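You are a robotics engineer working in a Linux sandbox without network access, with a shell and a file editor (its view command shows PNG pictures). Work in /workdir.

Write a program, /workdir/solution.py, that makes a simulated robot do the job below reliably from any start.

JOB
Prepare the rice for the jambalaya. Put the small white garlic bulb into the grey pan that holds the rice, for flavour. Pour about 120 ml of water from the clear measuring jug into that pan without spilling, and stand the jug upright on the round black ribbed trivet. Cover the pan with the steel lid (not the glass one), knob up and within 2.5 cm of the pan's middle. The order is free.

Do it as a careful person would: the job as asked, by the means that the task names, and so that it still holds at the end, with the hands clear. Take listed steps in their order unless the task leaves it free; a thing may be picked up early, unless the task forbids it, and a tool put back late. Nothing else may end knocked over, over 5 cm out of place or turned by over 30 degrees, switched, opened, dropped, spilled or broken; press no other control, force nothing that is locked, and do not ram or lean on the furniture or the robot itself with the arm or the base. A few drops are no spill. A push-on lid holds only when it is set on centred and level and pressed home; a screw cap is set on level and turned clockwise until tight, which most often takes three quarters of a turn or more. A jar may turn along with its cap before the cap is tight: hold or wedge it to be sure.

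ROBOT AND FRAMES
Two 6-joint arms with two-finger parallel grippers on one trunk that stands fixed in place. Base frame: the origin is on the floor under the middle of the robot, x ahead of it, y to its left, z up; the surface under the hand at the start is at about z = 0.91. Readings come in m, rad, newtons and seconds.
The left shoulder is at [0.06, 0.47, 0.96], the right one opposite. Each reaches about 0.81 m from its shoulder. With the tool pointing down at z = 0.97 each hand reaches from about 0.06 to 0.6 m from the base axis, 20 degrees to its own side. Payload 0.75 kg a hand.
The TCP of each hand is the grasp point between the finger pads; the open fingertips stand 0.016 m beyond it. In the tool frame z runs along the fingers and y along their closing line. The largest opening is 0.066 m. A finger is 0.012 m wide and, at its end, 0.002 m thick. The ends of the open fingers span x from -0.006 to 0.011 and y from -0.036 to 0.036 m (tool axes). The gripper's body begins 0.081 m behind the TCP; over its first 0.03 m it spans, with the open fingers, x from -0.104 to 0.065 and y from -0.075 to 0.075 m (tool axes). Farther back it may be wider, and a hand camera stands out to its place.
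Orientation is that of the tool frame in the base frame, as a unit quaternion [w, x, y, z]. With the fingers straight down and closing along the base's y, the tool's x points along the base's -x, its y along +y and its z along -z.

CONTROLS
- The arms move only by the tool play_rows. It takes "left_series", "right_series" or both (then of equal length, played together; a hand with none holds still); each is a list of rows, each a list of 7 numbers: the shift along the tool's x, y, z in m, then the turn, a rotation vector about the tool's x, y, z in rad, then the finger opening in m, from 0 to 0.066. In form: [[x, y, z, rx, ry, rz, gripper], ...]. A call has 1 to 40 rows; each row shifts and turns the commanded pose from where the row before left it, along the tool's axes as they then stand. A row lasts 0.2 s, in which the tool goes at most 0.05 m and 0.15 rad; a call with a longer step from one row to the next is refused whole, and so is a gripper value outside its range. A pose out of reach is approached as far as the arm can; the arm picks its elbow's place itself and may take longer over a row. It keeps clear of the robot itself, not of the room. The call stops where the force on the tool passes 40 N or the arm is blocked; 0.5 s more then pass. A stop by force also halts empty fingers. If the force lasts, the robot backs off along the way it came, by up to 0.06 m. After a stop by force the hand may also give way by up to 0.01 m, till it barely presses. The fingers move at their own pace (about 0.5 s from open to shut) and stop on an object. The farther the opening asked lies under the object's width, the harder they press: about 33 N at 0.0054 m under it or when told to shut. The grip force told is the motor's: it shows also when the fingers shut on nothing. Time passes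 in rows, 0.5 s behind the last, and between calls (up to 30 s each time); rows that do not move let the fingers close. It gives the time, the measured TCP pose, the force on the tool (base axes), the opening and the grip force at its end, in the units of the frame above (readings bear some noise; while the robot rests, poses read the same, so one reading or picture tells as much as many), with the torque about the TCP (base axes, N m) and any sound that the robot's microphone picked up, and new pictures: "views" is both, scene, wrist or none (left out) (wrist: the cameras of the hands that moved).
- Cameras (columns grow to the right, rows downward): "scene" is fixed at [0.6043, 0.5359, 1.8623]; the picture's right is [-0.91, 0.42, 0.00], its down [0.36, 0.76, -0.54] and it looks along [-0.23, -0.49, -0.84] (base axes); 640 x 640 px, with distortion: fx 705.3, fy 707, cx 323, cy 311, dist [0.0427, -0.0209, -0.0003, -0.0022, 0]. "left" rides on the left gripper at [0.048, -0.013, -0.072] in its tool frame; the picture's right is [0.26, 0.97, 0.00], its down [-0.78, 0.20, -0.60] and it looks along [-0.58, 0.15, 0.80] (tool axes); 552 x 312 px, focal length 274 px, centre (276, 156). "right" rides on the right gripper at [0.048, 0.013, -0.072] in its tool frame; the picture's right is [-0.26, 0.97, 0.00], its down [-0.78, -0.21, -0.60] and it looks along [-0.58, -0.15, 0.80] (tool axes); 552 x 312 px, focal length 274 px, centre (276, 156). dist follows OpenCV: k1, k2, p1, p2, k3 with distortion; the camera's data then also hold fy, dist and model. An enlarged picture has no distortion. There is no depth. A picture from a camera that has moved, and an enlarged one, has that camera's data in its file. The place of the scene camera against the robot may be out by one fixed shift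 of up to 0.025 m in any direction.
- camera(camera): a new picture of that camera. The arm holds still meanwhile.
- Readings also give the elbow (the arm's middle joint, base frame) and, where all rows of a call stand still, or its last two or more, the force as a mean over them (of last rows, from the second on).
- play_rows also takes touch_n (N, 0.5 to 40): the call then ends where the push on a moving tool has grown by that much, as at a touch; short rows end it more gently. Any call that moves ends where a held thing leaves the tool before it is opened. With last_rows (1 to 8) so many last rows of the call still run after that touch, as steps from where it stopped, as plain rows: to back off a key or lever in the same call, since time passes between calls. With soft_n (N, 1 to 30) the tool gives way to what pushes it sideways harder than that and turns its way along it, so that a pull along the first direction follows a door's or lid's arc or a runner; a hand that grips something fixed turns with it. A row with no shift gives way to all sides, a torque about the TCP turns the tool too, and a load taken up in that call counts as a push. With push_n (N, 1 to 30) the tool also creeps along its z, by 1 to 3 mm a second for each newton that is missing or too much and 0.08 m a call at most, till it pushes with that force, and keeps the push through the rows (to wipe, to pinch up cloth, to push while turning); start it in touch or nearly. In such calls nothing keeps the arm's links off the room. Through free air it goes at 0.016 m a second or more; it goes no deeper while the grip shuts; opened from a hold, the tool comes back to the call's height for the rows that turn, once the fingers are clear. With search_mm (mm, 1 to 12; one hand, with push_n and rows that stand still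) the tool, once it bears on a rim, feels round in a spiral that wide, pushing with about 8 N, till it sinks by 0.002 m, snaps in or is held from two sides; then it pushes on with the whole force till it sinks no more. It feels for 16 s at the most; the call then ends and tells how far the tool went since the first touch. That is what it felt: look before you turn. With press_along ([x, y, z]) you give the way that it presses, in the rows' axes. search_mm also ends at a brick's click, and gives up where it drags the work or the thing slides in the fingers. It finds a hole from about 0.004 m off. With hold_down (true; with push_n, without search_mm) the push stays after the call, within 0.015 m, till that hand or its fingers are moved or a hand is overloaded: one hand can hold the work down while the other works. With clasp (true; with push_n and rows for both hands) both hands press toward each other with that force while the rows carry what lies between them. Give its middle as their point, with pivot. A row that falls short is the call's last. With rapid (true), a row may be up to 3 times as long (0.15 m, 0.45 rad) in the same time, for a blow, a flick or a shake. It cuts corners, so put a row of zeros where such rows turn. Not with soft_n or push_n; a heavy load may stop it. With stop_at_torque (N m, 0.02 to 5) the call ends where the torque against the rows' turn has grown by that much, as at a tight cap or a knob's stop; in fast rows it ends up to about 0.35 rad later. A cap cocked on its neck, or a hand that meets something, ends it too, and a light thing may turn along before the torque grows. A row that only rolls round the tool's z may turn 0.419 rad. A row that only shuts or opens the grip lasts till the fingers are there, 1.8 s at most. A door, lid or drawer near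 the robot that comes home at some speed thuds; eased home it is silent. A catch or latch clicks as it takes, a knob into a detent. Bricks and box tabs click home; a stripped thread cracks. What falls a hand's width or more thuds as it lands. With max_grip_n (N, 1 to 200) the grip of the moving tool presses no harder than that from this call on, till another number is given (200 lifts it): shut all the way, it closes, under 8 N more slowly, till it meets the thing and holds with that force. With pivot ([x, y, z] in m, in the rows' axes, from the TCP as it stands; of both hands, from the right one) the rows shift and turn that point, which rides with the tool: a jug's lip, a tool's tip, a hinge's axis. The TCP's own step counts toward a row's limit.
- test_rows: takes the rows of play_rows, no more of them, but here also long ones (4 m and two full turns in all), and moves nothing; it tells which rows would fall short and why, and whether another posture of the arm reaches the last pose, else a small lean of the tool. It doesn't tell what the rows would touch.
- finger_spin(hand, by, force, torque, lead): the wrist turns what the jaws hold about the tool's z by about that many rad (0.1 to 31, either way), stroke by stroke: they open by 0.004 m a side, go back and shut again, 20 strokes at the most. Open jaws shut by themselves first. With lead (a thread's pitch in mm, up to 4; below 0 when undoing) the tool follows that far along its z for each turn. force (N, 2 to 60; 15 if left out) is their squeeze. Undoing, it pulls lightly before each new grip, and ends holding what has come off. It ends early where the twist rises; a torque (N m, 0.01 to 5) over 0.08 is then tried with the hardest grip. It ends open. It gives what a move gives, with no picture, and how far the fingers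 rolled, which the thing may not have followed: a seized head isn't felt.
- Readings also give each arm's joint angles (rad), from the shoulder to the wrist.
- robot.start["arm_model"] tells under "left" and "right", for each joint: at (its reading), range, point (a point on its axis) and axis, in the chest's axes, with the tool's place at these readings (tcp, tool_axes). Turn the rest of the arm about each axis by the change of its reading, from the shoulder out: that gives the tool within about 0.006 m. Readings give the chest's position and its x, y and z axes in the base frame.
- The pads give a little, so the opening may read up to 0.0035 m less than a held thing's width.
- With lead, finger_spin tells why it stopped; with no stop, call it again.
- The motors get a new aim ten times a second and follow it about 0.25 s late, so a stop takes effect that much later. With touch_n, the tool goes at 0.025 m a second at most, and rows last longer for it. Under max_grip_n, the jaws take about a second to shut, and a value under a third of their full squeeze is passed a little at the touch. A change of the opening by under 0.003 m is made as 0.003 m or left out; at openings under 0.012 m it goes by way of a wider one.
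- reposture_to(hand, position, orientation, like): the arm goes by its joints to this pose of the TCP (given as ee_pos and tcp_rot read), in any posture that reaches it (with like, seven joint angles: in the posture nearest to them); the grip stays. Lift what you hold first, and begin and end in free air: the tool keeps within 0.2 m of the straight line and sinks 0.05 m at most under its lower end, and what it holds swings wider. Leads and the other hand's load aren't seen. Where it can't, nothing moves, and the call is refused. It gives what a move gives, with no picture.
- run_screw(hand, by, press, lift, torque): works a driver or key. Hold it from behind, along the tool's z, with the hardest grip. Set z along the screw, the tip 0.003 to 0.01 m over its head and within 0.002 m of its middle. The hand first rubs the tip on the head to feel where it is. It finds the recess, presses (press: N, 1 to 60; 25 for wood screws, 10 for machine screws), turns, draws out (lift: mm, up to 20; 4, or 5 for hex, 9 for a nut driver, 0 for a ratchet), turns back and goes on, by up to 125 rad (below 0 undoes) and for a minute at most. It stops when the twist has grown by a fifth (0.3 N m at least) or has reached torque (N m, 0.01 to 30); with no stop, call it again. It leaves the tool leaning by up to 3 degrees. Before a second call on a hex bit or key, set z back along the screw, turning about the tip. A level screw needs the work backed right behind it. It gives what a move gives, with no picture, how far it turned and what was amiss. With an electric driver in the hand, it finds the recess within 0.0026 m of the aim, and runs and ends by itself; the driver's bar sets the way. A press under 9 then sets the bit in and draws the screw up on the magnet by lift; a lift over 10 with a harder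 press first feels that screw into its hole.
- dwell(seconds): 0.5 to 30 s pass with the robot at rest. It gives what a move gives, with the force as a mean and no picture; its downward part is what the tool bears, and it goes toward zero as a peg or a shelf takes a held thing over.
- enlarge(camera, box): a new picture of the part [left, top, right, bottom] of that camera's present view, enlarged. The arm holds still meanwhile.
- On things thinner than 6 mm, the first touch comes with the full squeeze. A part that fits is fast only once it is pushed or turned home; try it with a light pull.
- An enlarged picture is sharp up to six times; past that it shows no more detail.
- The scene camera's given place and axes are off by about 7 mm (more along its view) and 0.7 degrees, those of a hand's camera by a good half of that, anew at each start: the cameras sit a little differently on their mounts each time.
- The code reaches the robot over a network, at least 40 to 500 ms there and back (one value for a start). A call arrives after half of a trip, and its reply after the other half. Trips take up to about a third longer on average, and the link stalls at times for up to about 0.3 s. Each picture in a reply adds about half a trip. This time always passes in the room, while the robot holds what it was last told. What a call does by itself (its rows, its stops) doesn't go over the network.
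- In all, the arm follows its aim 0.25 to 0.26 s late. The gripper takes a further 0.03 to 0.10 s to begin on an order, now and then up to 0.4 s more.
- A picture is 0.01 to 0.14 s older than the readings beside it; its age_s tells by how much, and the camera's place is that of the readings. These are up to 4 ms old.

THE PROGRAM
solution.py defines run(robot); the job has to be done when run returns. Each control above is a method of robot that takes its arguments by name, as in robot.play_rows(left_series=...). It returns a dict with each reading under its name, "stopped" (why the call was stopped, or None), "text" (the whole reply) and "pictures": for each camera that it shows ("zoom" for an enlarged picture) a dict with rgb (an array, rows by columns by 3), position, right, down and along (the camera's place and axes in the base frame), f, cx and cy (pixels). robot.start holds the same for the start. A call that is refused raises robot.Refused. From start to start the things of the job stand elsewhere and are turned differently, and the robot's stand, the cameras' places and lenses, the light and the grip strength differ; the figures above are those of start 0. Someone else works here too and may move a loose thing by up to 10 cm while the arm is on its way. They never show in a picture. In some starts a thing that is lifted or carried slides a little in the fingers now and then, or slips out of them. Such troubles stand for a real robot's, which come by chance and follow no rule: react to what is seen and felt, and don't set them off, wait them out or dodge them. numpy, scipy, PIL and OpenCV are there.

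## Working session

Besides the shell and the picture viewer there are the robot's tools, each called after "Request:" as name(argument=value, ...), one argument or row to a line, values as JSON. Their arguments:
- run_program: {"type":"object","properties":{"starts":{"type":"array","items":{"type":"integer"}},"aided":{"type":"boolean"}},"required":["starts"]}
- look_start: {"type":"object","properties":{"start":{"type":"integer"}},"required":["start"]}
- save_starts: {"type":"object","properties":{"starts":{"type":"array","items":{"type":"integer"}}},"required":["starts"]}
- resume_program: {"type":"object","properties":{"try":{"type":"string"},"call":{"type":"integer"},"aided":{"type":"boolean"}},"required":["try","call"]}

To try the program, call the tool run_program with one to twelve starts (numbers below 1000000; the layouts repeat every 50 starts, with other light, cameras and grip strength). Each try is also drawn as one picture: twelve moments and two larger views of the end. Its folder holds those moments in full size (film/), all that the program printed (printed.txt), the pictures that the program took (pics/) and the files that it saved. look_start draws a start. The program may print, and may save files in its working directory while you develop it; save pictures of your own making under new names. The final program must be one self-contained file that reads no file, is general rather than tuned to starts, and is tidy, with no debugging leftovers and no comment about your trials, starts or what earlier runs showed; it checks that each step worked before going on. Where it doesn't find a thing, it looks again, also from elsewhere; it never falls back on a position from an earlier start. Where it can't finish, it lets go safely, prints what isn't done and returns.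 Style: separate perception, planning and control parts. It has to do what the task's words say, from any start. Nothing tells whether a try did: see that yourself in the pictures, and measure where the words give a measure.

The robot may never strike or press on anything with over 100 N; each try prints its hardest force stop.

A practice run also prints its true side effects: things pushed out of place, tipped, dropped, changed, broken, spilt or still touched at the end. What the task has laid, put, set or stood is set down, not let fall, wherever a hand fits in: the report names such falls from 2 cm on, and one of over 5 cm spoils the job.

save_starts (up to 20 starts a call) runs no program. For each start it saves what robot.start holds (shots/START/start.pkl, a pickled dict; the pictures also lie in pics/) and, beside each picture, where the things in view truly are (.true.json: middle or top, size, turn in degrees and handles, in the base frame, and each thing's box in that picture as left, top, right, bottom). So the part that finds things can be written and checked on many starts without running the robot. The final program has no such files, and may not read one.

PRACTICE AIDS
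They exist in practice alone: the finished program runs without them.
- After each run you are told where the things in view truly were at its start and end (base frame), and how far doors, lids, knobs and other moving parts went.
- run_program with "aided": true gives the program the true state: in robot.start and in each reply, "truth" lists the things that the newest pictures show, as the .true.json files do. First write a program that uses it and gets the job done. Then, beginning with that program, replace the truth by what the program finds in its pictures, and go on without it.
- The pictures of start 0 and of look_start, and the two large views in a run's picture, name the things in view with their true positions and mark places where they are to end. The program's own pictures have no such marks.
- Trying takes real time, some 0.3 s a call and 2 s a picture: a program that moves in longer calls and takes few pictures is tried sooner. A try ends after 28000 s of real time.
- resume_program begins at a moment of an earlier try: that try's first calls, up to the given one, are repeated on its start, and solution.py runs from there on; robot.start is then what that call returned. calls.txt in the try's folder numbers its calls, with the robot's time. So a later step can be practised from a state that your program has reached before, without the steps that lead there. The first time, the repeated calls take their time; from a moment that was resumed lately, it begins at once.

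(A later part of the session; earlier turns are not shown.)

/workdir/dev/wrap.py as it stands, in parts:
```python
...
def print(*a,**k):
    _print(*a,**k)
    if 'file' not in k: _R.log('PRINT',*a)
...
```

```bash
cd /workdir; cat src/p7_job.py
```

```text
# ======================================================================================
# The job
# ======================================================================================

ATTEMPTS = 5
CLOSE_ENOUGH, TOO_LITTLE = 9, 22  # by how much the water may fall short while pouring, and at the end
GRASP_PLANS = {GARLIC: Planner.garlic_grasp, LID: Planner.lid_grasp, JUG: Planner.jug_grasp}


class Job:
    def __init__(self, robot):
        self.robot, self.world = robot, World()
        self.left, self.right = self.arms = Arm(robot, "left"), Arm(robot, "right")
        self.scene = SceneCamera(robot, self.world, self.arms)
        self.world_shift = np.zeros(3)  # of the world against the robot's own frame
        self.twist_over_pan = np.eye(3)
        self.taken_from, self.waiting_pose, self.dosing = {}, {}, None

    def planner(self, arm):
        return Planner(arm.side, arm.offset, arm.twist, self.world, self.scene.eye)

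    @staticmethod
    def route_of(plan, purpose):
        if plan.cost == np.inf:
            raise Setback(f"there is no clear way to {purpose}")
        return plan.route[1:]

    # ---- getting about

    def travel(self, arm, goal):
        arm.move(self.planner(arm).travel(arm.tool, goal).route[1:], BRISK)

    def carry(self, arm, goal):
        plan = self.planner(arm).carry(arm.tool, goal, arm.load)
        arm.go(self.route_of(plan, f"carry the {arm.load.shape.name}"), STEADY, 0.006)

    def stand_by(self, arm):
        """Take an empty hand to the side, and a full one back over the place of its load."""
        goal = self.waiting_pose[arm.side] if arm.load else parking_pose(arm.side)
        if arm.tool.gap_to(goal)[0] > 0.07:
            (self.carry if arm.load else self.travel)(arm, goal)

    def look_down_at(self, arm, point):
        self.travel(arm, self.planner(arm).viewpoint(point, arm.mount))

    # ---- looking

    def search_with_hands(self, shape):
        for x, y in [(0.42, 0.15), (0.42, -0.2), (0.42, 0.38), (0.42, -0.4), (0.62, 0.2), (0.62, -0.25)]:
            arm = self.left if y > 0 else self.right
            if arm.load:
                continue
            self.look_down_at(arm, np.array([x, y, COUNTER]))
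            view = arm.view()
            self.stand_by(arm)
            found = self.world.candidates(view, JUG_BODY if shape is JUG else shape, 0.025, 0.04)
            sighting = found[0] if found and found[0].merit > 0.62 else None
            if sighting and shape is JUG:
                sighting = with_heading(view, sighting.pose)
            if sighting:
                self.world.poses[shape] = Pose(sighting.pose.at * [1, 1, 0] + UP * COUNTER, yawed(sighting.pose.yaw))
                self.scene.confirm(shape, self.world[shape])
                return True
        return False

    def find(self, shape):
        """Bring a thing's place up to date: by a close look, a wide one, or from the hands."""
        if shape in self.world.poses and self.scene.confirm(shape, self.world[shape], 0.4):
            return
        for arm in self.arms:
            self.stand_by(arm)
        if not (self.scene.find(shape) or self.search_with_hands(shape)):
            raise Setback(f"the {shape.name} is nowhere to be seen")

    def still_there(self, shape):
        if self.scene.drift(shape) > 0.008:
            raise Setback(f"the {shape.name} is not where it was")

    def calibrate(self, arm, angle):
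        """See all standing things from the hand, and take any difference for an error of the arm."""
        sighting = register(arm.view(), self.world.poses, arm.tool.at, angle)
        if sighting and level_distance(sighting.pose(arm.tool.at), arm.tool.at) < 0.035:
            arm.correct_to(sighting.pose.inverse() @ arm.tool)

    def home_in(self, arm, shape, across, tilt=0.002):
        """See one thing from the hand, and take the difference for an error of the arm."""
        known, view = self.world[shape], arm.view()
        self.world.hide_others(view, shape, known)
        sighting = locate(view, shape, known, across, min(across, 0.025), tilt, least=0.35)
        if sighting:
            arm.correct_to(known @ sighting.pose.inverse() @ arm.tool)
        else:
            self.still_there(shape)

    def measure_load(self, arm):
        """Correct the arm and the hold by how the scene camera sees the held thing; gives the pose seen."""
        load = arm.load
        _, sighting = self.scene.sight_held(load.shape, arm.held)
        if sighting:
            drop = (arm.tool.at - sighting.pose(load.held_at))[2]
            load.held_at = load.held_at + UP * max(drop - 0.01, 0.0)
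            arm.correct_to(Pose(sighting.pose(load.held_at), arm.tool.axes))
            load.axes = arm.tool.axes.T @ sighting.pose.axes
        return sighting and sighting.pose

    # ---- picking up

    def check_from_close(self, arm, shape, across):
        """Close up, the clear jug shows too little of itself to the hand's camera."""
        if shape is JUG:
            self.still_there(shape)
        else:
            self.home_in(arm, shape, across)

    def approach(self, arm, shape):
        """Look at a thing from above, choose a grasp and go to its start; gives the grip and the way in."""
        self.find(shape)
        arm.offset, arm.opening = self.world_shift, FULLY_OPEN
        arm.twist = self.twist_over_pan if arm is self.left else np.eye(3)
        self.look_down_at(arm, self.world[shape](UP * shape.height / 2))
        if shape is GARLIC:
            self.home_in(arm, shape, 0.045)
        else:
            self.calibrate(arm, rad(8))
        plan = GRASP_PLANS[shape](self.planner(arm), arm.tool)
        *way, standoff, near, grasp = self.route_of(plan, f"the {shape.name}")
        arm.go([*way, standoff], BRISK, 0.005)
        if shape is LID:
            self.calibrate(arm, rad(4))
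        self.check_from_close(arm, shape, 0.022)
        return plan.grip, standoff, near, grasp

    def close_in(self, arm, grip, near, grasp):
        shape = grip.shape
        arm.opening = min(grip.opening + 0.012, FULLY_OPEN)
        arm.go([near], STEADY, 0.003)
        self.check_from_close(arm, shape, 0.014)
        arm.go([near.towards(grasp, 0.42)], GENTLE, 0.003)
        arm.opening = grip.opening
        arm.go([grasp], GENTLE, 0.003)
        self.check_from_close(arm, shape, 0.01)
        arm.settle(grasp, 0.004)
        arm.grip(Load.taken(grip, self.world[shape], arm.tool))

    def try_hold(self, arm):
        """Lift the load a little and see that it holds. The grip on the knob narrows when that slides."""
        shape = arm.load.shape
        _, free, self.waiting_pose[arm.side] = self.planner(arm).lift(arm.tool, arm.load)
        if shape is JUG:
            arm.leads.bear_jug()
        arm.move([free.towards(self.waiting_pose[arm.side], 0.2)], GENTLE)
        if shape is LID and arm.grip_width - arm.width > 0.0015:
            raise Setback(f"the {shape.name} slides in the fingers")
        seen = shape is JUG and self.measure_load(arm)
        if seen and seen.at[2] < COUNTER + 0.01:
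            raise Setback(f"the {arm.forget_load().shape.name} did not come up with the hand")

    def pick(self, arm, shape):
        grip, standoff, near, grasp = self.approach(arm, shape)
        try:
            self.close_in(arm, grip, near, grasp)
            self.try_hold(arm)
        except Setback:
            if arm.load:
                arm.lower(grasp)
                arm.release()
            arm.set_fingers(grip.opening)
            arm.move([near, standoff], STEADY)
            raise
        self.taken_from[shape] = self.world.poses.pop(shape).at

    def take_jug(self):
        """Take the jug by its handle. If the planner has it taken by the rim, that is to turn it first."""
        arm = self.right
        for _ in range(3):
            if not arm.load:
                self.pick(arm, JUG)
            if arm.load.grip is BY_HANDLE:
                return
            planner = self.planner(arm)
            route = self.route_of(planner.restand(arm.tool, arm.load, planner.handy_stands(self.taken_from[JUG])),
                                  "turn the jug")
            self.put_down(arm, route, (route[-1] @ arm.load.in_tool).at - UP * HOVER)
        raise Setback("the jug's handle is out of reach")

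    # ---- setting down

    def hold_at(self, arm, pose_for):
        """Bring the held thing, as the scene camera sees it, to the pose that goes with its present heading."""
        for _ in range(3):
            self.measure_load(arm)
            goal = pose_for(arm.held.yaw)
            distance, angle = arm.held.gap_to(goal)
            if distance > 0.004 or angle > rad(1.5):
                arm.go([arm.load.tool_for(goal)], GENTLE, 0.003)
            if distance < 0.015 and angle < rad(4):
                break
        return goal

    def set_down(self, arm, seat, support=None):
        plan = self.planner(arm).set_down(arm.tool, arm.load, seat)
        self.put_down(arm, self.route_of(plan, f"the place for the {arm.load.shape.name}"), seat, support)

    def put_down(self, arm, route, seat, support=None):
        """Follow a route that ends over a seat, lower the load onto it and take the hand away."""
        shape = arm.load.shape
        arm.go(route, STEADY, 0.006)
        seated = self.hold_at(arm, lambda heading: Pose(seat + UP * HOVER, yawed(heading))).shifted(-UP * HOVER)
        hover = arm.tool
        try:
            if support:
                self.still_there(support)
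            arm.lower(arm.load.tool_for(seated))
            if support:
                self.still_there(support)
        except Setback:
            arm.move([hover], GENTLE)
            raise
        arm.release()
        self.world.poses[shape] = seated
        arm.move([arm.tool.advanced(-0.06)], (0.05, 0.2))
        self.stand_by(arm)

    def check_seated(self, shape, seat, tolerance):
        pose = self.scene.confirm(shape, self.world[shape], 0.4)
        if not pose:
            raise Setback(f"the {shape.name} is not where it was set down")
        if level_distance(self.world[shape].at, seat) > tolerance or pose.tilt > rad(8):
            raise Setback(f"the {shape.name} does not sit well")

    # ---- pouring

    def water_in_hand(self):
        """The water in the held jug. While that is hard to make out, the jug is shown in other places."""
        arm, readings = self.right, []
        for place in (None, self.planner(arm).raised(arm.tool, 0.035), self.waiting_pose[arm.side]):
            if place:
                self.carry(arm, place)
            view, sighting = self.scene.sight_held(JUG, arm.held)
            if sighting:
                readings.append((sighting.snugness, water_in(view, sighting.pose)))
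                if sighting.snugness > CLEARLY_SEEN:
                    break
        if not readings:
            raise Setback("the jug in the hand cannot be made out")
        return max(readings)[1]

    def tip(self, heading, tilt):
        """Tip the jug over the pan, hold it till the stream has died down, and right it. Gives the tilt reached."""
        arm, planner = self.right, self.planner(self.right)
        sweep = planner.tipping(arm.load, heading, tilt)

        def nod(to, speed, rest=1):
            arm.move([planner.nodded(arm.tool, arm.load, heading, to)], (0.05, speed), rest)

        try:
            arm.go(sweep[1:], (0.07, rad(13)), 0.008)
            self.still_there(PAN)
            nod(tilt - rad(1.5), rad(4))
            nod(tilt, rad(3), rest=12)
            reached = arm.held.tilt
            nod(tilt - LAST_NOD, rad(12))
            return reached
        finally:
            if arm.load:
                way_back = [pose for pose in sweep[:0:-1] if (pose @ arm.load.in_tool).tilt < arm.held.tilt - rad(3)]
                arm.move(way_back + sweep[:1], (0.07, rad(14)), rest=4)

    def pour(self):
        """Pour in rounds; the water's level shows what each has given, and so how far to tip the jug next."""
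        arm = self.right
        self.find(PAN)
        arm.go(self.route_of(self.planner(arm).pour(arm.tool, arm.load), "the side of the pan"), STEADY, 0.006)
        upright = self.hold_at(arm, lambda heading: pouring_pose(self.world[PAN], heading, 0.0))
        for _ in range(6):
            volume = self.water_in_hand()
            self.dosing = self.dosing or Dosing(volume)
            self.dosing.note(volume)
            if self.dosing.missing < CLOSE_ENOUGH:
                return
            if arm.held.gap_to(upright)[0] > 0.025:
                self.carry(arm, arm.load.tool_for(upright))
            tilt, self.dosing.last_tilt = self.dosing.next_tilt(), None
            self.dosing.last_tilt = self.tip(upright.yaw, tilt)
        raise Trouble("too little water came out of the jug")

    # ---- the steps

    def survey(self):
        """Find everything, then learn from a look into the pan how the world lies against the robot."""
        for arm in self.arms:
            self.stand_by(arm)
        for shape in (PAN, LID, TRIVET, JUG, GARLIC):
            self.find(shape)
        self.world.note_jars(self.scene.view_of(self.scene.picture), 0.027)
        self.world.note_jars(self.right.view(), 0.04)
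        self.look_down_at(self.left, self.world[PAN](UP * PAN_HEIGHT / 2))
        self.home_in(self.left, PAN, 0.075, 0.07)
        self.calibrate(self.left, rad(6))
        self.still_there(PAN)
        self.world_shift, self.twist_over_pan = self.left.offset, self.left.twist

    def garlic_in_pan(self):
        """Look into the pan; the part of its floor that the rim hides counts if the counter is bare."""
        self.look_down_at(self.left, self.world[PAN](UP * PAN_HEIGHT / 2))
        self.calibrate(self.left, rad(6))
        inside = garlic_shows_in(self.left.view(), self.world[PAN])
        self.stand_by(self.left)
        self.find(PAN)
        return inside or not self.scene.find(GARLIC)

    def add_garlic(self):
        arm = self.left
        if not arm.load:
            if GARLIC in self.taken_from and GARLIC not in self.world.poses and self.garlic_in_pan():
                return
            self.pick(arm, GARLIC)
        self.find(PAN)
        arm.offset, arm.twist = self.world_shift, self.twist_over_pan
        *way, entry, _ = self.route_of(self.planner(arm).into_pan(arm.tool, arm.load), "the pan")
        arm.go([*way, self.planner(arm).peek_at_pan(entry, arm.mount)], (0.12, 0.6), 0.012)
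        self.calibrate(arm, rad(6))
        *way, entry, bottom = self.route_of(self.planner(arm).into_pan(arm.tool, arm.load), "the pan")
        arm.go([*way, entry], STEADY, 0.005)
        self.still_there(PAN)
        try:
            arm.go([entry.towards(bottom, 0.3)], STEADY, 0.004)
            self.still_there(PAN)
            arm.lower(bottom)
            self.still_there(PAN)
            arm.release()
        finally:
            arm.move([entry.shifted(UP * 0.015)], (0.05, 0.3))
        if not self.garlic_in_pan():
            raise Setback("the garlic is not in the pan")

    def add_water(self):
        """Pour, stand the jug on the trivet, and read its scale once more as it stands."""
        self.take_jug()
        if not self.dosing or self.dosing.missing >= CLOSE_ENOUGH:
            self.pour()
        self.find(TRIVET)
        self.set_down(self.right, self.world.jug_seat, TRIVET)
        self.world.water = self.dosing.volume
        self.check_seated(JUG, self.world.jug_seat, 0.035)
        print(f"Water poured into the pan: {self.dosing.at_first - self.world.water:.0f} ml")
        if self.world.water - self.dosing.volume + self.dosing.missing > TOO_LITTLE:
            self.dosing.volume, self.dosing.last_tilt, self.dosing.tilt_error = self.world.water, None, None
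            raise Setback("too little water is in the pan")

    def cover_pan(self):
        if not self.left.load:
            self.pick(self.left, LID)
        self.find(PAN)
        self.set_down(self.left, self.world.lid_seat, PAN)
        self.check_seated(LID, self.world.lid_seat, 0.015)

    def attempt(self, step):
        for _ in range(ATTEMPTS - 1):
            try:
                return step()
            except Setback as setback:
                print(f"Trying again, because {setback}.")
        return step()

    def wind_up(self):
        """Put back whatever is still held, and take the hands away."""
        for arm in self.arms:
            try:
                if arm.load:
                    self.set_down(arm, self.taken_from[arm.load.shape])
                self.stand_by(arm)
            except (Trouble, self.robot.Refused) as trouble:
                print(f"The {arm.side} arm stays where it is, because {trouble}.")


def run(robot):
    job = Job(robot)
    steps = [("find the things", job.survey), ("put the garlic into the pan", job.add_garlic),
             ("pour the water and stand the jug on the trivet", job.add_water), ("cover the pan", job.cover_pan)]
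    for number, (_, step) in enumerate(steps):
        try:
            job.attempt(step)
        except (Trouble, robot.Refused) as trouble:
            print(f"Stopping, because {trouble}. Not done: " + ", ".join(name for name, _ in steps[number:]) + ".")
            job.wind_up()
            return
    print("Done.")
```

```bash
cd /workdir; cat src/p3_find.py src/p4_world.py
```

```text
def colour_of(view, points):
    """Median colour of those points that the picture shows."""
    pixels = view.project(points)
    visible = view.shows(pixels)
    return np.median(view.sample(view.rgb, pixels)[visible], axis=0) + 1 if visible.sum() > 5 else None


def disc(radius, height):
    return np.concatenate([circle(radius * share, height, 24) for share in (0.35, 0.7, 1.0)])


def tint(view, inside, around):
    """Colour of some points as a multiple of the colour of their surroundings."""
    inner, outer = colour_of(view, inside), colour_of(view, around)
    return np.ones(3) if inner is None or outer is None else inner / outer


def looks_like_pan(view, pose):
    return tint(view, pose(circle(0.075, PAN_HEIGHT)), pose(circle(0.09, PAN_HEIGHT))).mean() < 0.7


def looks_like_lid(view, pose):
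    return tint(view, pose(disc(0.015, KNOB_TOP - 0.003)), pose(circle(0.05, 0.02))).mean() < 0.8


def looks_like_trivet(view, pose):
    return tint(view, pose(circle(0.086, 0.016)), pose(circle(0.115, 0.0))).mean() < 0.8


def looks_like_garlic(view, pose):
    red, green, blue = tint(view, pose(disc(0.016, 0.022)), pose(circle(0.05, 0.0)))
    return green > 0.6 and 1.02 < red / blue < 1.6 and red > 0.99 * green


def garlic_shows_in(view, pan):
    """Whether a smooth, light patch that is redder than the grey rim lies within the pan's mouth."""
    rim = colour_of(view, pan(circle(0.09, PAN_HEIGHT)))
    if rim is None:
        return False
    mouth = np.zeros((view.height, view.width), np.uint8)
    cv2.fillConvexPoly(mouth, view.project(pan(circle(0.078, PAN_HEIGHT, 48))).round().astype(np.int32), 1)
    red, green, _ = np.moveaxis(cv2.GaussianBlur(view.rgb, (0, 0), 2) / rim, 2, 0)
    light = view.layers["light"]
    grain = cv2.GaussianBlur(np.abs(light - cv2.GaussianBlur(light, (0, 0), 2)), (0, 0), 2)
    patch = (mouth > 0) & (red > 1.04 * green) & (green > 0.5) & (grain < 0.06)
    return np.sqrt(patch.sum()) / view.pixels_per_metre(pan.at) > 0.014


@dataclass(frozen=True)
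class Cylinder:
    x: float
    y: float
    radius: float
    top: float
    bottom: float = 0.0
    hollow: float = -1.0  # the inner radius of a tube


@dataclass(frozen=True, eq=False)
class Shape:
    name: str
    outline: callable
    slack: float  # by how much the real outline may differ from this one
    bulk: tuple  # cylinders that enclose it, the widest first
    colour_test: callable = None
    most_blur: float = 4.0  # in pixels, that its edges stand

    @property
    def radius(self):
        return self.bulk[0].radius

    @property
    def height(self):
        return max(part.top for part in self.bulk)

    @cached_property
    def hull(self):
        return np.concatenate([circle(part.radius, z, 8 + int(200 * part.radius)) + [part.x, part.y, 0]
                               for part in self.bulk
                               for z in np.linspace(part.bottom, part.top, 2 + int((part.top - part.bottom) / 0.02))])

    def curves(self, view, pose):
        return self.outline(pose.inverse()(view.camera.at))

    def plausible(self, view, pose):
        return self.colour_test is None or self.colour_test(view, pose)


JUG_BULK = (Cylinder(0, 0, 0.06, JUG_HEIGHT, 0.09), Cylinder(0, 0, 0.0555, 0.075),
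            Cylinder(-0.058, 0, 0.013, JUG_HEIGHT, 0.135), Cylinder(0.094, 0, 0.011, 0.137, 0.03))
JUG = Shape("jug", jug_outline, 0.0003, JUG_BULK)
JUG_BODY = Shape("jug", jug_without_heading, 0.0003, JUG_BULK)
JUG_RIM = Shape("jug", round_rim, 0.0004, JUG_BULK, most_blur=1.5)
PAN = Shape("pan", pan_outline, 0.0007, (Cylinder(0, 0, PAN_FLANGE, PAN_HEIGHT, hollow=PAN_MOUTH),), looks_like_pan)
LID = Shape("steel lid", lid_outline, 0.0005,
            (Cylinder(0, 0, LID_RADIUS, 0.012), Cylinder(0, 0, KNOB_RADIUS, 0.054)), looks_like_lid)
TRIVET = Shape("trivet", trivet_outline, 0.0008, (Cylinder(0, 0, TRIVET_RADIUS, TRIVET_HEIGHT),), looks_like_trivet)
GARLIC = Shape("garlic", garlic_outline, 0.0013,
               (Cylinder(0, 0, GARLIC_RADIUS, 0.03, 0.008), Cylinder(0, 0, 0.014, 0.051)), looks_like_garlic)


def rough_scores(view, shape, pose, across, vertical):
    """Shifts of the pose within a flat box, spaced to suit the picture, and how well each fits."""
    middle = pose(UP * shape.height / 2)
    ray, distance = unit(middle - view.camera.at), np.linalg.norm(middle - view.camera.at)
    scale = view.focal[0] / distance
    blur = float(np.clip(round(shape.radius * scale / 20) / 2 + 0.5, 1.5, shape.most_blur))
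    step = 1.5 * blur / scale
    side = unit(np.cross(ray, UP + [1e-3, 0, 0]))
    axes = np.array([side, np.cross(ray, side), ray])
    limits = np.array([across, across, vertical])
    steps = [step, step, min(step * distance / shape.radius, vertical / max(abs(ray[2]), 0.1))]
    ticks = [np.arange(-np.ceil(size / each), np.ceil(size / each) + 1) * each
             for size, each in zip(np.abs(axes) @ limits, steps)]
    shifts = np.stack(np.meshgrid(*ticks), axis=-1).reshape(-1, 3) @ axes
    shifts = shifts[(np.abs(shifts) <= limits).all(axis=1)]
    shifts = shifts[view.frames(middle + shifts, shape.radius * scale)]
    if not len(shifts):
        return shifts, np.zeros(0)
    curves = [(kind, pose(points)) for kind, points in shape.curves(view, pose)]
    return shifts, match(view, curves, blur, shifts)


def likely_poses(view, shape, guesses, across, vertical, count):
    """The most promising poses in boxes around one or more guesses of the same orientation."""
    rough = [rough_scores(view, shape, guess, across, vertical) for guess in guesses]
    places = np.concatenate([guess.at + shifts for guess, (shifts, _) in zip(guesses, rough)])
    scores = np.concatenate([scores for _, scores in rough])
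    return [Pose(at, guesses[0].axes) for at in peaks(places, scores, 0.4 * shape.radius, count)]


def refine(view, shape, pose, tilt, twist=1e-4, shift=(0.01, 0.01, 0.01)):
    """Fit a thing that is nearly in place; tilt and twist tell how far its orientation may be off."""
    scale = view.pixels_per_metre(pose(UP * shape.height / 2))
    slack = max(1.0, shape.slack * scale)
    spread = [*shift, tilt, tilt, twist]
    reach = 3 + shape.radius * scale * (0.04 + 0.7 * tilt)
    first = fit_outline(view, shape.curves(view, pose), pose, spread, reach, slack)
    return fit_outline(view, shape.curves(view, first.pose), first.pose, np.multiply(spread, 0.3), 2.5, slack)


def best_of(sightings, least):
    best = max(sightings, key=lambda each: each.snugness * min(each.shown, 0.6), default=None)
    return best if best and best.beats(least) else None


def locate(view, shape, guess, across, vertical, tilt, least=0.45, swing=np.pi):
    """The best sighting of a thing in a box around a guess, or None; swing is how far a jug may be turned."""
    if shape is JUG:
        rim = locate(view, JUG_RIM, guess, across, vertical, tilt, 0.2)
        jug = rim and with_heading(view, rim.pose, swing, 0.2)
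        return jug and best_of(snuggest_jug(view, jug.pose), least)
    leans = [np.zeros(3)]
    if tilt > 0.04:
        leans += [tilt * level_direction(angle) for angle in rad(np.arange(0, 360, 60))]
    guesses = [guess.turned(turn(lean), guess(UP * shape.height / 2)) for lean in leans]
    shift = np.minimum([across, across, vertical], 0.02) / 2
    sightings = [refine(view, shape, pose, min(tilt, 0.04), shift=shift)
                 for each in guesses for pose in likely_poses(view, shape, [each], across, vertical, 2)]
    return best_of(sightings, least)


def heading_score(view, jug):
    """How well spout and handle show; the handle counts less, as other edges of the glass look like it."""
    spout, handle = [("glint", jug_rim()[92:132])], jug_handle(jug.inverse()(view.camera.at))
    return sum(weight * match(view, curves, 1.5, jug.at[None], jug.axes, stride=2)[0]
               for weight, curves in [(0.6, spout), (0.4, handle)])


def with_heading(view, body, swing=np.pi, least=0.45):
    """The whole jug, given its round body: spout and handle are tried at every heading within a swing.

    A small swing means that the heading is roughly known, and then small turns are preferred.
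    """
    def turned(angle):
        return body @ Pose(np.zeros(3), yawed(angle))

    def score(angle):
        return heading_score(view, turned(angle)) * np.exp(-2 * angle ** 2 * (swing < 1))

    angles = np.arange(-swing, swing, rad(2))
    rated = []
    for angle, in peaks(angles[:, None], np.array([score(angle) for angle in angles]) + 1e-6, 0.15, 4):
        sighting = refine(view, JUG, turned(angle), 0.01, 0.04, [0.002] * 3)
        rated.append((score(angle) + sighting.snugness, sighting))
    best = max(rated, key=lambda each: each[0])[1]
    return best if best.beats(least) else None


def with_water(view, start):
    """The jug and its water fitted together."""
    pose = fit_outline(view, JUG.curves(view, start), start, [0.003] * 3 + [0.005, 0.005, 0.03], 4).pose
    eye, level = pose.inverse()(view.camera.at), level_of(water_in(view, pose, step=0.0004))
    curves = jug_outline(eye) + water_outline(eye, level, pose.axes.T @ UP)
    return fit_outline(view, curves, pose, [0.003] * 3 + [0.007, 0.007, 0.02], 3)


def snuggest_jug(view, jug):
    """Glass shows many edges side by side, so the fit is begun from several depths and leans."""
    sightings = []
    for depths, nods in [((-0.03, -0.015, 0, 0.015, 0.03), (-1.3, 0, 1.3)), ((-0.009, 0, 0.009), (-0.9, 0.9))]:
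        top = jug(UP * JUG_HEIGHT)
        ray = unit(top - view.camera.at)
        sightings += [with_water(view, jug.turned(turn(nod * unit(np.cross(ray, UP))), top).shifted(depth * ray))
                      for depth in depths for nod in rad(nods)]
        jug = max(sightings, key=lambda each: each.snugness).pose
    return sightings


def register(view, things, tcp, angle):
    """The motion that lays several things, all together, on the picture of a hand that may be turned by an angle."""
    curves = [(kind, pose(points)) for shape, pose in things.items() for kind, points in shape.curves(view, pose)]
    curves = [(kind, points) for kind, points in curves if view.frames(points, 0).mean() > 0.15]
    if not curves:
        return None
    ticks = np.linspace(-angle, angle, 2 * int(angle / rad(2)) * 2 + 1)
    swings = np.stack(np.meshgrid(ticks, ticks, ticks[::2]), axis=-1).reshape(-1, 3) @ view.camera.axes.T
    rotations = Rotation.from_rotvec(swings).as_matrix()
    scores = match(view, curves, 3.0, tcp - rotations @ tcp, rotations)
    sightings = []
    for swing in peaks(swings, scores, rad(3), 4):
        rough = Pose(tcp - turn(swing) @ tcp, turn(swing))
        first = fit_outline(view, curves, rough, [0.005] * 3 + [0.02] * 3, 9, 2.0, tcp)
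        sightings.append(fit_outline(view, curves, first.pose, [0.002] * 3 + [0.007] * 3, 3, 1.5, tcp))
    best = best_of(sightings, 0.45)
    return best if best and best.shown > 0.25 else None


def water_in(view, jug, least=80, most=700, step=0.0001):
    """The volume of water in a nearly upright jug."""
    levels = np.arange(level_of(least), level_of(most), step)
    pixels = view.project(jug(water_edge(levels, jug.axes.T @ UP)))
    visible = view.shows(pixels)
    edges = clarity(view.contrast("water", 1.5, pixels, outward(pixels)) / 2) * visible
    scores = edges.sum(axis=1) / np.maximum(visible.sum(axis=1), 0.5 * pixels.shape[1])
    return volume_at(levels[scores.argmax()])


def spice_jars(view):
    """The places of all round yellow patches the size of a jar's cap."""
    red, green, blue = np.moveaxis(cv2.GaussianBlur(view.rgb, (0, 0), 1.0), 2, 0)
    yellow = (green > 1.5 * blue + 15) & (green > 0.66 * red) & (green < 1.05 * red) & (view.usable > 0)
    _, _, stats, middles = cv2.connectedComponentsWithStats(yellow.astype(np.uint8))
    jars = []
    for (_, _, width, height, area), middle in zip(stats[1:], middles[1:]):
        place = view.place_of(middle, COUNTER + 0.098)
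        if 0.02 < np.sqrt(area) / view.pixels_per_metre(place) < 0.055 and area > 0.4 * max(width, height) ** 2:
            jars.append(place)
    return jars


def camera_mount(picture, tool, opening):
    """The hand camera's pose in the tool frame, corrected by where it shows the fingers."""
    reported = tool.inverse() @ View.reported_camera(picture)
    view, curves = View(picture, reported), finger_outline(opening)
    shifts = np.mgrid[-12:13:1.5, -12:13:1.5, -8:9:4].reshape(3, -1).T / 1000
    rough = Pose(shifts[match(view, curves, 2.0, shifts).argmax()], np.eye(3))
    fingers = fit_outline(view, curves, rough, [0.005] * 3 + [0.007] * 3, 6)
    return fingers.pose.inverse() @ reported if fingers.support > 0.5 else reported


CLEARLY_SEEN = 0.55  # a fit that is this snug is good enough to read the jug's scale by


class World:
    """Where the things stand. A thing that is in a hand has no entry."""

    def __init__(self):
        self.poses, self.clutter = {}, []
        self.water = None  # in the jug, when it last stood and was clearly seen

    def __getitem__(self, shape):
        return self.poses[shape]

    @property
    def lid_seat(self):
        return self[PAN].at + UP * (PAN_HEIGHT - LID_EDGE)

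    @property
    def jug_seat(self):
        return self[TRIVET].at + UP * TRIVET_HEIGHT

    def obstacles(self, besides=None):
        """Cylinders with their tops measured from the counter."""
        return self.clutter + [
            Cylinder(*pose([part.x, part.y, 0])[:2], part.radius, part.top + pose.at[2] - COUNTER, hollow=part.hollow)
            for shape, pose in self.poses.items() if shape is not besides for part in shape.bulk]

    def has_room_for(self, shape, place):
        return all(level_distance(pose.at, place) > other.radius + shape.radius - 0.025
                   for other, pose in self.poses.items() if other is not shape)

    def note_jars(self, view, radius):
        for place in spice_jars(view):
            known = any(level_distance(place, [jar.x, jar.y]) < 0.05 for jar in self.clutter)
            if not known and all(level_distance(place, pose.at) > shape.radius + 0.03 for shape, pose in self.poses.items()):
                self.clutter.append(Cylinder(place[0], place[1], radius, 0.106))

    def hide_others(self, view, shape, guess):
        """Ignore the pan where it stands in front of a thing on the counter, and the lid where it covers the pan."""
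        if PAN in self.poses and guess.at[2] < COUNTER + 0.03 and level_distance(self[PAN].at, guess.at) > PAN_FLANGE:
            if shape is not PAN and level_distance(self[PAN].at, view.camera.at) < level_distance(guess.at, view.camera.at):
                view.hide(self[PAN](PAN.hull))
        if shape is PAN and LID in self.poses and self[LID].at[2] > COUNTER + PAN_HEIGHT / 2:
            view.hide(self[LID](LID.hull))

    def candidates(self, view, shape, vertical, tilt):
        """Sightings of a thing anywhere on the free counter, the likeliest first."""
        for other in (PAN, LID, TRIVET):
            if other in self.poses and other is not shape:
                view.hide(self[other](other.hull))
        tiles = [Pose(np.array([x, y, COUNTER]), np.eye(3))
                 for x in (0.35, 0.55, 0.75) for y in (-0.5, -0.3, -0.1, 0.1, 0.3, 0.5)]
        poses = [pose for pose in likely_poses(view, shape, tiles, 0.1, vertical, 60)
                 if self.has_room_for(shape, pose.at) and shape.plausible(view, pose)]
        sightings = [refine(view, shape, pose, tilt) for pose in poses[:8]]
        return sorted((each for each in sightings if each.merit > 0.35), key=lambda each: -each.merit)


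class SceneCamera:
    """Finds and measures things with the fixed camera. Its frame, once levelled, is the world's."""

    def __init__(self, robot, world, arms):
        self.robot, self.world, self.arms = robot, world, arms
        self.picture = robot.start["pictures"]["scene"]
        self.correction = None

    @property
    def eye(self):
        reported = np.array(self.picture["position"])
        return self.correction(reported) if self.correction else reported

    def view_of(self, picture, depth=np.inf):
        """A picture without those parts of the arms that are nearer than a depth."""
        camera = View.reported_camera(picture)
        view = View(picture, self.correction @ camera if self.correction else camera)
        for arm in self.arms:
            for block in arm.blocks():
                if np.linalg.norm(block - self.eye, axis=1).min() < depth:
                    view.hide(block)
        return view

    def overview(self):
        self.picture = self.robot.camera(camera="scene")["pictures"]["scene"]
        return self.view_of(self.picture)

    def close_up(self, point, radius, depth=np.inf):
        whole = self.view_of(self.picture)
        half = int(np.clip(radius * whole.pixels_per_metre(point), 54, min(whole.width, whole.height) // 2))
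        column, row = np.clip(whole.project(point), half, [whole.width - half, whole.height - half]).astype(int).tolist()
        box = [column - half, row - half, column + half, row + half]
        return self.view_of(self.robot.enlarge(camera="scene", box=box)["pictures"]["zoom"], depth)

    def look_at(self, shape, guess):
        middle = guess(UP * shape.height / 2)
        if shape is JUG:
            view = self.close_up(middle, 0.145, np.linalg.norm(guess(UP * JUG_HEIGHT) - self.eye))
        else:
            view = self.close_up(middle, shape.radius + 0.03)
        self.world.hide_others(view, shape, guess)
        for arm in self.arms:
            if arm.load and arm.load.shape not in (shape, JUG):
                view.hide(arm.held(arm.load.shape.hull))
        return view

    def sight_held(self, shape, expected):
        """A view of a thing in a hand, and its sighting; it may have slid or turned in the fingers."""
        view = self.look_at(shape, expected)
        sightings = [locate(view, shape, expected, 0.022, 0.018, 0.045, swing=0.25)]
        if not (sightings[0] and sightings[0].snugness > CLEARLY_SEEN):
            sightings.append(locate(view, shape, expected, 0.045, 0.045, 0.1, swing=0.4))
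        return view, best_of(filter(None, sightings), 0.45)

    def drift(self, shape):
        """How far a thing has moved from its known place: infinite if it is gone, and 0 if it is out of sight."""
        known = self.world[shape]
        view = self.look_at(shape, known)
        sighting = refine(view, shape, known, 0.005, 0.02 if shape is JUG else 1e-4, [0.004] * 3)
        if sighting.shown < 0.2:
            return 0.0
        if not sighting.beats(0.35):
            return np.inf
        return level_distance(self.on_level(sighting.pose, known.at[2]).at, known.at)

    def confirm(self, shape, guess, least=0.5):
        """Take a close look at a thing that stands at about this place and at this height.

        If it is there, enter it in the world and give its pose as seen.
        """
        view = self.look_at(shape, guess)
        sighting = locate(view, shape, guess, 0.028, 0.012, 0.02, least)
        if not (sighting and shape.plausible(view, sighting.pose)):
            return None
        pose, height = (sighting.pose, guess.at[2]) if self.correction else (self.level_by(sighting.pose), COUNTER)
        self.world.poses[shape] = self.on_level(pose, height)
        if shape is JUG and sighting.snugness > CLEARLY_SEEN:
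            self.world.water = water_in(view, pose)
        return pose

    def level_by(self, standing):
        """Correct the camera's pose so that a thing stands upright on the counter."""
        rotation = righting(standing.axes)
        foot = standing.at * [1, 1, 0] + UP * COUNTER
        self.correction = Pose(foot - rotation @ standing.at, rotation)
        return self.correction @ standing

    def on_level(self, pose, height):
        """A pose stood upright, and slid along the line of sight to a height."""
        ray = pose.at - self.eye
        return Pose(pose.at + ray * (height - pose.at[2]) / ray[2], yawed(pose.yaw))

    def find(self, shape):
        """Look for a thing where it last was, then all over the picture, then all over it enlarged."""
        last = self.world.poses.pop(shape, None)
        if last and self.confirm(shape, last):
            return True
        spots = [np.array([x, y, COUNTER]) for y in (0.15, -0.15, 0.45, -0.45) for x in (0.4, 0.7)]
        if last:
            spots.sort(key=lambda spot: level_distance(spot, last.at))
        for spot in [None] + spots:
            view = self.overview() if spot is None else self.close_up(spot, 0.27)
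            sought, vertical = JUG_BODY if shape is JUG else shape, 0.008 if self.correction else 0.03
            for candidate in self.world.candidates(view, sought, vertical, 0.012)[:3 if spot is None else 1]:
                height = COUNTER if self.correction else candidate.pose.at[2]
                if self.confirm(shape, self.on_level(candidate.pose, height)):
                    return True
        return False
```

```bash
cd /workdir; cat dev/lib.py dev/wrap.py build.sh; cat > dev/starts.py <<'EOF'
import pickle,numpy as np
np.set_printoptions(precision=2,suppress=True,linewidth=200)
for s in range(50):
    d=pickle.load(open(f'shots/{s}/start.pkl','rb'))
    for side in('left','right'):
        p=np.array(d[side+'_ee_pos'])
        if abs(p[0]-.3)>.01 or abs(abs(p[1])-.47)>.01 or abs(p[2]-1.158)>.01:
            k=[k for k in d if k.startswith(side+'_joint')][0]
            print(s,side,p,np.array(d[side+'_tcp_rot']),np.array(d[k]),d[side+'_gripper_width'])
EOF
python3 dev/starts.py
```

```text
import sys,glob,pickle,json,time
import numpy as np
np.set_printoptions(precision=4,suppress=True,linewidth=200)
for f in sorted(glob.glob('/workdir/src/p*.py')): exec(compile(open(f).read(),f,'exec'))
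def shot(s):
    d=pickle.load(open(f'/workdir/shots/{s}/start.pkl','rb')); T={}
    for c in ['scene','left','right']:
        for t in json.load(open(f'/workdir/shots/{s}/pics/000_{c}.true.json'))['things']:
            if 'centre' in t: T.setdefault(t['name'],t)
            elif t['name']=='trivet': T.setdefault('trivet',dict(t,centre=t['top'][:2]+[0.919]))
    return d,T
def tool_of(r,side):
    q=r[side+'_tcp_rot']; return Pose(np.array(r[side+'_ee_pos']),Rotation.from_quat([*q[1:],q[0]]).as_matrix())
def draw(view,curves,scale=1,crop=None,col=(0,0,255),im=None,every=2):
    if im is None: im=cv2.resize(view.rgb[...,::-1].astype(np.uint8),None,fx=scale,fy=scale,interpolation=cv2.INTER_CUBIC)
    for k,p in curves:
        for u,v in ((view.project(p)[::every]+0.5)*scale-0.5).round().astype(int):
            if 0<=u<im.shape[1] and 0<=v<im.shape[0]: im[v,u]=col; im[min(v+1,im.shape[0]-1),u]=col
    return im
def mont(ims,cols,name='a.png',scale=1):
    rows=[]
    for k in range(0,len(ims),cols):
        r=ims[k:k+cols]; H=max(i.shape[0] for i in r)
        rows.append(np.hstack([np.pad(i,((0,H-i.shape[0]),(0,0),(0,0))) for i in r]))
    W=max(r.shape[1] for r in rows)
    im=np.vstack([np.pad(r,((0,0),(0,W-r.shape[1]),(0,0))) for r in rows])
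    if scale!=1: im=cv2.resize(im,None,fx=scale,fy=scale,interpolation=cv2.INTER_AREA)
    cv2.imwrite('/workdir/pics/'+name,im)
def calls(run): return pickle.load(open(f'/workdir/runs/{run}/calls.pkl','rb'))
def truths(r):
    T={}
    for t in r.get('truth',[]):
        if 'centre' in t: T.setdefault(t['name'],t)
    return T
def true_pose(T,name):
    t=T[name]; c=np.array(t['centre'],float); c[2]=t.get('foot_top_z',[0.91])[0]; a=rad(t['yaw'])
    if name=='measuring jug': c=c-0.013*level_direction(a)
    return Pose(c,yawed(a))
def flank(eye,heights,radii,kind):
    slope=np.gradient(radii,heights); rho=np.hypot(eye[0],eye[1])
    half=np.arccos(np.clip((radii+slope*(eye[2]-heights))/rho,-1,1)); out=[]
    for s in (1,-1):
        a=bearing(eye)+s*half; p=np.column_stack([radii*np.cos(a),radii*np.sin(a),heights]); out.append((kind,p[::s]))
    return out
def mount_of(st,side):
    p=st['pictures'][side]; M=tool_of(st,side).inverse()@View.reported_camera(p); v=View(p,M); c=finger_outline(0.066)
    g=np.mgrid[-12:13:1.5,-12:13:1.5,-8:9:4].reshape(3,-1).T/1000
    f=fit_outline(v,c,Pose(g[match(v,c,2.0,g).argmax()],np.eye(3)),[0.005]*3+[0.007]*3,6)
    return f.pose.inverse()@M
def handview(r,last,side,M):
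    T=tool_of(last,side); v=View(r['pictures'][side],T@M)
    for sd in(1,-1): v.hide(T(np.vstack([finger_corners(last[side+'_gripper_width'],sd,z) for z in(0.016,-0.045,-0.07)])))
    return v,T
def fitview(C,f):
    st,cs,_=C; r=[c for c in cs if c[0]==f['n']][0][3]; p=list(r['pictures'].values())[0]
    v=View(p,Pose(*f['cam'])); v.usable=f['usable'].astype(np.float32); return v
def showfit(C,f,scale=1,pose=None):
    v=fitview(C,f)
    if f['who']=='register':
        im=cv2.resize((v.rgb[...,::-1]*(0.6+0.4*v.usable[...,None])).astype(np.uint8),None,fx=scale,fy=scale,interpolation=cv2.INTER_CUBIC)
        cs=[(k,Pose(*P)(q)) for sh,P in f['things'].items() for k,q in globals()[sh].curves(v,Pose(*P))]
        draw(v,cs,scale,im=im,col=(255,0,0),every=4); P=pose or (f['pose'] and Pose(*f['pose']))
        if P: draw(v,[(k,P(q)) for k,q in cs],scale,im=im)
        cv2.putText(im,f"{f['n']} reg {f['merit'] and round(f['merit'],2)}",(4,14),0,0.5,(0,255,0),1); return im
    S=globals()[f['shape']]; g=Pose(*f['guess'])
    im=cv2.resize((v.rgb[...,::-1]*(0.6+0.4*v.usable[...,None])).astype(np.uint8),None,fx=scale,fy=scale,interpolation=cv2.INTER_CUBIC)
    draw(v,[(k,g(p)) for k,p in S.curves(v,g)],scale,im=im,col=(255,0,0),every=3)
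    P=pose or (f['pose'] and Pose(*f['pose']))
    if P: draw(v,[(k,P(p)) for k,p in S.curves(v,P)],scale,im=im,col=(0,0,255),every=2)
    cv2.putText(im,f"{f['n']} {f['who']} {f['merit'] and round(f['merit'],2)}",(4,14),0,0.5,(0,255,0),1); return im


# ---------------- development wrapper
import pickle, time, traceback
np.set_printoptions(precision=4, suppress=True, linewidth=200)
_TN={'pan':'rice pan','steel lid':'steel lid','trivet':'trivet','garlic':'garlic bulb','jug':'measuring jug'}
class _Rec:
    def __init__(s,robot): s.robot=robot; s.start=robot.start; s.Refused=robot.Refused; s.n=0; s.calls=[]; s.fits=[]; s.T={}; s.t=0; s.note(robot.start); s.f=open('log.txt','w')
    def note(s,r):
        seen=set()
        for t in r.get('truth',[]):
            if 'centre' in t and t['name'] not in seen: s.T[t['name']]=t; seen.add(t['name'])
        s.t=r.get('time_s',s.t)
    def log(s,*a): print(f'[{s.n} {s.t:.0f}s]',*a,file=s.f,flush=True)
    def __getattr__(s,name):
        def f(**kw):
            t0=time.time(); r=getattr(s.robot,name)(**kw); s.n+=1; s.note(r); s.calls.append((s.n,name,kw,dict(r),time.time()-t0))
            extra=[l for l in r['text'].split('\n') if not l.startswith(('left_','right_','time_s','chest','left joints','right joints','stops so far','taken')) and 'of its own' not in l]
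            if extra: s.log(name,extra)
            return r
        return f
def _true(name):
    t=_R.T.get(_TN[name])
    if t is None: return None
    c=np.array(t['centre'],float); c[2]=t['foot_top_z'][0]; a=rad(t['yaw'])
    if name=='jug': c=c-0.013*level_direction(a)
    return Pose(c,yawed(a)),t['tilt']
_mm=lambda v:np.round(np.asarray(v)*1000).astype(int).tolist()
def _note(view,shape,guess,s,least,who,t0,args=None):
    _R.fits.append(dict(n=_R.n,who=who,shape=[k for k in('JUG','JUG_BODY','PAN','LID','TRIVET','GARLIC') if globals()[k] is shape][0],cam=(view.camera.at,view.camera.axes),usable=view.usable>0,guess=(guess.at,guess.axes),args=args,pose=s and (s.pose.at,s.pose.axes),merit=s and s.merit,truth=_R.T.get(_TN[shape.name])))
    if s is None: _R.log(who,shape.name,'NONE'); return None
    tr=_true(shape.name); h=UP*shape.height/2
    _R.log(who,shape.name,f'sup {s.support:.2f}/{s.snugness:.2f}/{s.shown:.2f}{"" if s.beats(least) else " REJECTED"} shift',_mm(s.pose(h)-guess(h)),'turn',np.degrees(rotvec_of(s.pose.axes@guess.axes.T)).round(1),f'tilt {np.degrees(s.pose.tilt):.1f}',(f'true {_mm(s.pose.at-tr[0].at)} t{tr[1]}'+(f' y{np.degrees(wrapped(s.pose.yaw-tr[0].yaw)):.0f}' if shape is JUG else '')) if tr and who!='home_in' else '')
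_locate=locate
def locate(view,shape,guess,across,vertical,tilt,least=0.45,swing=np.pi):
    who=traceback.extract_stack(limit=2)[0].name
    if who=='locate': return _locate(view,shape,guess,across,vertical,tilt,least)
    t0=time.time(); s=_locate(view,shape,guess,across,vertical,tilt,least,swing)
    _note(view,shape,guess,s or _locate(view,shape,guess,across,vertical,tilt,-1.0,swing),least if s else 2,who,t0,(across,vertical,tilt,least,swing))
    return s
_refine=refine
def refine(view,shape,pose,*a,**k):
    s=_refine(view,shape,pose,*a,**k)
    if traceback.extract_stack(limit=2)[0].name=='drift': _note(view,shape,pose,s,0.35,'drift',0)
    return s
_register=register
def register(view,things,tcp,angle):
    s=_register(view,things,tcp,angle)
    _R.fits.append(dict(n=_R.n,who='register',shape=None,cam=(view.camera.at,view.camera.axes),usable=view.usable>0,things={k:(things[globals()[k]].at,things[globals()[k]].axes) for k in('JUG','PAN','LID','TRIVET','GARLIC') if globals()[k] in things},tcp=tcp,angle=angle,pose=s and (s.pose.at,s.pose.axes),merit=s and s.merit))
    _R.log('register',s and f'sup {s.support:.2f}/{s.shown:.2f} tcp {_mm(s.pose.inverse()(tcp)-tcp)} turn {np.degrees(rotvec_of(s.pose.axes.T)).round(1)}')
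    return s
_gs=garlic_shows_in
def garlic_shows_in(view,pan):
    r=_gs(view,pan); _R.log('garlic shows',r); return r
_wi=water_in
def water_in(view,jug,**k):
    r=_wi(view,jug,**k)
    if 'step' not in k: _R.log('water %.1f keeps at %.2f'%(r,np.degrees(tilt_keeping(r))))
    return r
def _traced(cls,name,after):
    f=getattr(cls,name)
    def g(self,*a,**k):
        try: r=f(self,*a,**k)
        except Exception as e: _R.log(name,'raised',repr(e)); raise
        _R.log(name,after(self,a,r)); return r
    setattr(cls,name,g)
_traced(Arm,'settle',lambda s,a,r:f'{s.side} left {_mm(a[0].at-s.tool.at)} {np.degrees(s.tool.gap_to(a[0])[1]):.1f}deg q2 {_mm(s.leads.edges[:,1])} offset {_mm(s.offset)} twist {np.degrees(rotvec_of(s.twist)).round(1)}')
_traced(Arm,'grip',lambda s,a,r:f'{a[0].shape.name} rim={a[0].grip is BY_RIM} width {s.width} truth {_R.T.get(_TN[a[0].shape.name],{}).get("centre")}')
_traced(Arm,'lower',lambda s,a,r:f'left {_mm(a[0].at-s.tool.at)} truth {_R.T.get(_TN[s.load.shape.name],{}).get("centre")}')
_traced(Arm,'release',lambda s,a,r:f'width {s.width} tool {s.tool.at}')
_traced(Job,'tip',lambda s,a,r:f'aimed {np.degrees(a[1]):.2f} reached {np.degrees(r):.2f}')
_ro=Job.route_of
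def _route_of(plan,purpose):
    g=plan.route[-1] if plan.route else None
    _R.log('plan',purpose,f'{plan.cost:.2f}',g and f'{g.at} heading {np.degrees(wrapped(bearing(g.axes[:,1])-np.pi/2)):.0f} lean {np.degrees(np.arccos(-g.axes[2,2])):.0f}'); return _ro(plan,purpose)
Job.route_of=staticmethod(_route_of)
_print=print
def print(*a,**k):
    _print(*a,**k)
    if 'file' not in k: _R.log('PRINT',*a)
_run=run
def run(robot):
    global _R
    _R=_Rec(robot)
    try: (_MAIN if '_MAIN' in globals() else _run)(_R)
    except Exception: print(traceback.format_exc())
    finally: pickle.dump((_R.start,_R.calls,_R.fits),open('calls.pkl','wb'))
#!/bin/sh
# build.sh            -> final solution.py ; build.sh dev [extra files] -> with logging wrapper
cd /workdir
if [ "$1" = dev ]; then shift; cat src/p*.py dev/wrap.py "$@" > solution.py; else cat src/p*.py > solution.py; fi
python3 -c "import ast;ast.parse(open('/workdir/solution.py').read())"
8 left [0.29 0.21 1.22] [-0.  0.  1.  0.] [0.86 0.15 0.   0.81 0.   2.19 0.86] 0.066
26 right [ 0.28 -0.21  1.22] [-0.  0.  1. -0.] [0.85 0.12 0.   0.84 0.   2.19 0.85] 0.066
```

```bash
cd /workdir; head -30 runs/018_start8/log.txt | cut -c1-400; cat dev/fj.py; python3 dev/fj.py 018_start8 left 0 12
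```

```text
[1 1s] play_rows ['left hand out of reach, approached as far as the arm can: row 4 (row 4: joint 5 at its end (1 is at the shoulder); short by 0.008 m and 0.0 rad)']
[3 5s] play_rows ['left hand out of reach, approached as far as the arm can: row 2 (row 2: joint 5 at its end (1 is at the shoulder); short by 0.041 m and 0.0 rad)']
[6 6s] confirm pan sup 0.93/0.81/1.00 shift [7, -8, 11] turn [-0.5  0.4 -0. ] tilt 0.7 true [15, 6, 4] t0
[7 11s] play_rows ['left hand out of reach, approached as far as the arm can: row 15 (row 15: joint 5 at its end (1 is at the shoulder); short by 0.003 m and 0.017 rad)']
[9 11s] confirm steel lid sup 0.86/0.83/1.00 shift [-1, 1, -1] turn [ 0.2  0.  -0. ] tilt 0.2 true [17, 4, -1] t0
[10 13s] play_rows ['left hand out of reach, approached as far as the arm can: row 2 (row 2: joint 5 at its end (1 is at the shoulder); short by 0.019 m and 0.017 rad)']
[12 13s] confirm trivet sup 0.81/0.78/1.00 shift [-1, 0, 0] turn [0.2 0.2 0. ] tilt 0.3 
[13 15s] play_rows ['left hand out of reach, approached as far as the arm can: row 2 (row 2: joint 5 at its end (1 is at the shoulder); short by 0.02 m and 0.017 rad)']
[15 15s] confirm jug sup 0.88/0.77/1.00 shift [-1, 0, -4] turn [  0.    0.  -76.9] tilt 0.0 true [9, 10, -4] t0 y0
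[15 15s] water 384.4 keeps at 56.73
[16 18s] play_rows ['left hand out of reach, approached as far as the arm can: row 2 (row 2: joint 5 at its end (1 is at the shoulder); short by 0.026 m and 0.035 rad)']
[18 18s] confirm garlic sup 0.82/0.62/1.00 shift [27, 13, 1] turn [-0. -0. -0.] tilt 0.0 true [421, -372, 1] t0
[20 20s] play_rows ['left hand out of reach, approached as far as the arm can: row 3 (row 3: joint 5 at its end (1 is at the shoulder); short by 0.009 m and 0.052 rad)']
[21 20s] home_in pan sup 0.86/0.74/0.43 shift [13, 10, 18] turn [ 2.  -3.2 -0. ] tilt 3.8 
[22 20s] register sup 0.85/0.43 tcp [9, 9, -4] turn [ 1.2 -0.9 -2.5]
[23 20s] drift pan sup 0.94/0.83/1.00 shift [0, 0, 0] turn [-0.  0.  0.] tilt 0.0 true [15, 6, 0] t0
[24 20s] confirm garlic sup 0.82/0.64/1.00 shift [1, 22, 11] turn [0.1 0.  0. ] tilt 0.1 true [421, -350, 11] t0
[25 22s] play_rows ['left hand out of reach, approached as far as the arm can: row 2 (row 2: joint 5 at its end (1 is at the shoulder); short by 0.031 m and 0.035 rad)']
[26 22s] confirm garlic sup 0.83/0.60/1.00 shift [-8, 20, -5] turn [ 0. -0.  0.] tilt 0.0 true [413, -352, -5] t0
[28 22s] confirm garlic sup 0.83/0.55/1.00 shift [-6, -21, 8] turn [0.1 0.1 0. ] tilt 0.1 true [421, -347, 8] t0
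[29 22s] confirm garlic sup 0.71/0.53/1.00 shift [14, 15, 3] turn [-0.1  0.   0. ] tilt 0.1 true [434, -402, 3] t0
[30 24s] play_rows ['left hand out of reach, approached as far as the arm can: row 2 (row 2: joint 5 at its end (1 is at the shoulder); short by 0.012 m and 0.035 rad)']
[31 26s] play_rows ['left hand out of reach, approached as far as the arm can: row 5 (row 5: joint 5 at its end (1 is at the shoulder); short by 0.004 m and 0.0 rad)']
[32 26s] home_in garlic NONE
[33 26s] drift garlic sup 0.74/0.51/1.00 shift [0, 0, 0] turn [-0.  0.  0.] tilt 0.0 true [433, -401, 0] t0
[33 26s] plan the garlic inf None
[33 26s] PRINT Trying again, because there is no clear way to the garlic.
[34 26s] confirm garlic sup 0.83/0.62/1.00 shift [23, 0, -3] turn [0.1 0.1 0. ] tilt 0.1 true [456, -402, -3] t0
[35 28s] play_rows ['left hand out of reach, approached as far as the arm can: row 4 (row 4: joint 5 at its end (1 is at the shoulder); short by 0.035 m and 0.052 rad)']
[37 29s] home_in garlic NONE
# fj.py run side from to : forces with joints
exec(open('/workdir/dev/lib.py').read())
C=calls(sys.argv[1]); sd=sys.argv[2]
for n,name,kw,r,t in C[1]:
    if int(sys.argv[3])<=n<=int(sys.argv[4]) and sd+'_series' in kw:
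        T=tool_of(r,sd); q,w=joint_angles(sd,T.at[None],T.axes[None])
        print(n,f"{r['time_s']:.0f}",len(kw[sd+'_series']),np.round(T.at,3),'q',np.round(r[sd+'_joint angles'],2),'span %.3f'%np.linalg.norm(w),'F',r[sd+'_force'],'T',r[sd+'_ft_torque'],(r['stopped'] or '')[:18])
1 1 40 [0.283 0.213 1.23 ] q [0.86 0.12 0.   0.81 0.   2.19 0.86] span 0.578 F [13.1, -15.8, 18.1] T [-0.26, -0.16, 0.0] 
3 5 40 [0.282 0.214 1.23 ] q [0.86 0.12 0.   0.81 0.   2.19 0.85] span 0.578 F [-4.6, 5.4, -13.5] T [-0.04, -0.04, 0.03] 
4 6 5 [0.267 0.276 1.22 ] q [ 0.75 -0.11  0.    1.13  0.    2.12  0.76] span 0.540 F [11.5, -11.5, 16.9] T [0.3, 0.26, 0.08] 
7 11 15 [0.101 0.363 1.214] q [ 1.12 -0.64  0.    1.58  0.06  2.19  1.15] span 0.467 F [-4.1, 5.3, -16.2] T [-0.39, -0.08, -0.02] 
10 13 14 [0.098 0.358 1.217] q [ 1.18 -0.62  0.    1.56  0.05  2.19  1.2 ] span 0.471 F [-1.5, 7.3, -15.0] T [-0.08, 0.02, -0.07] 
```

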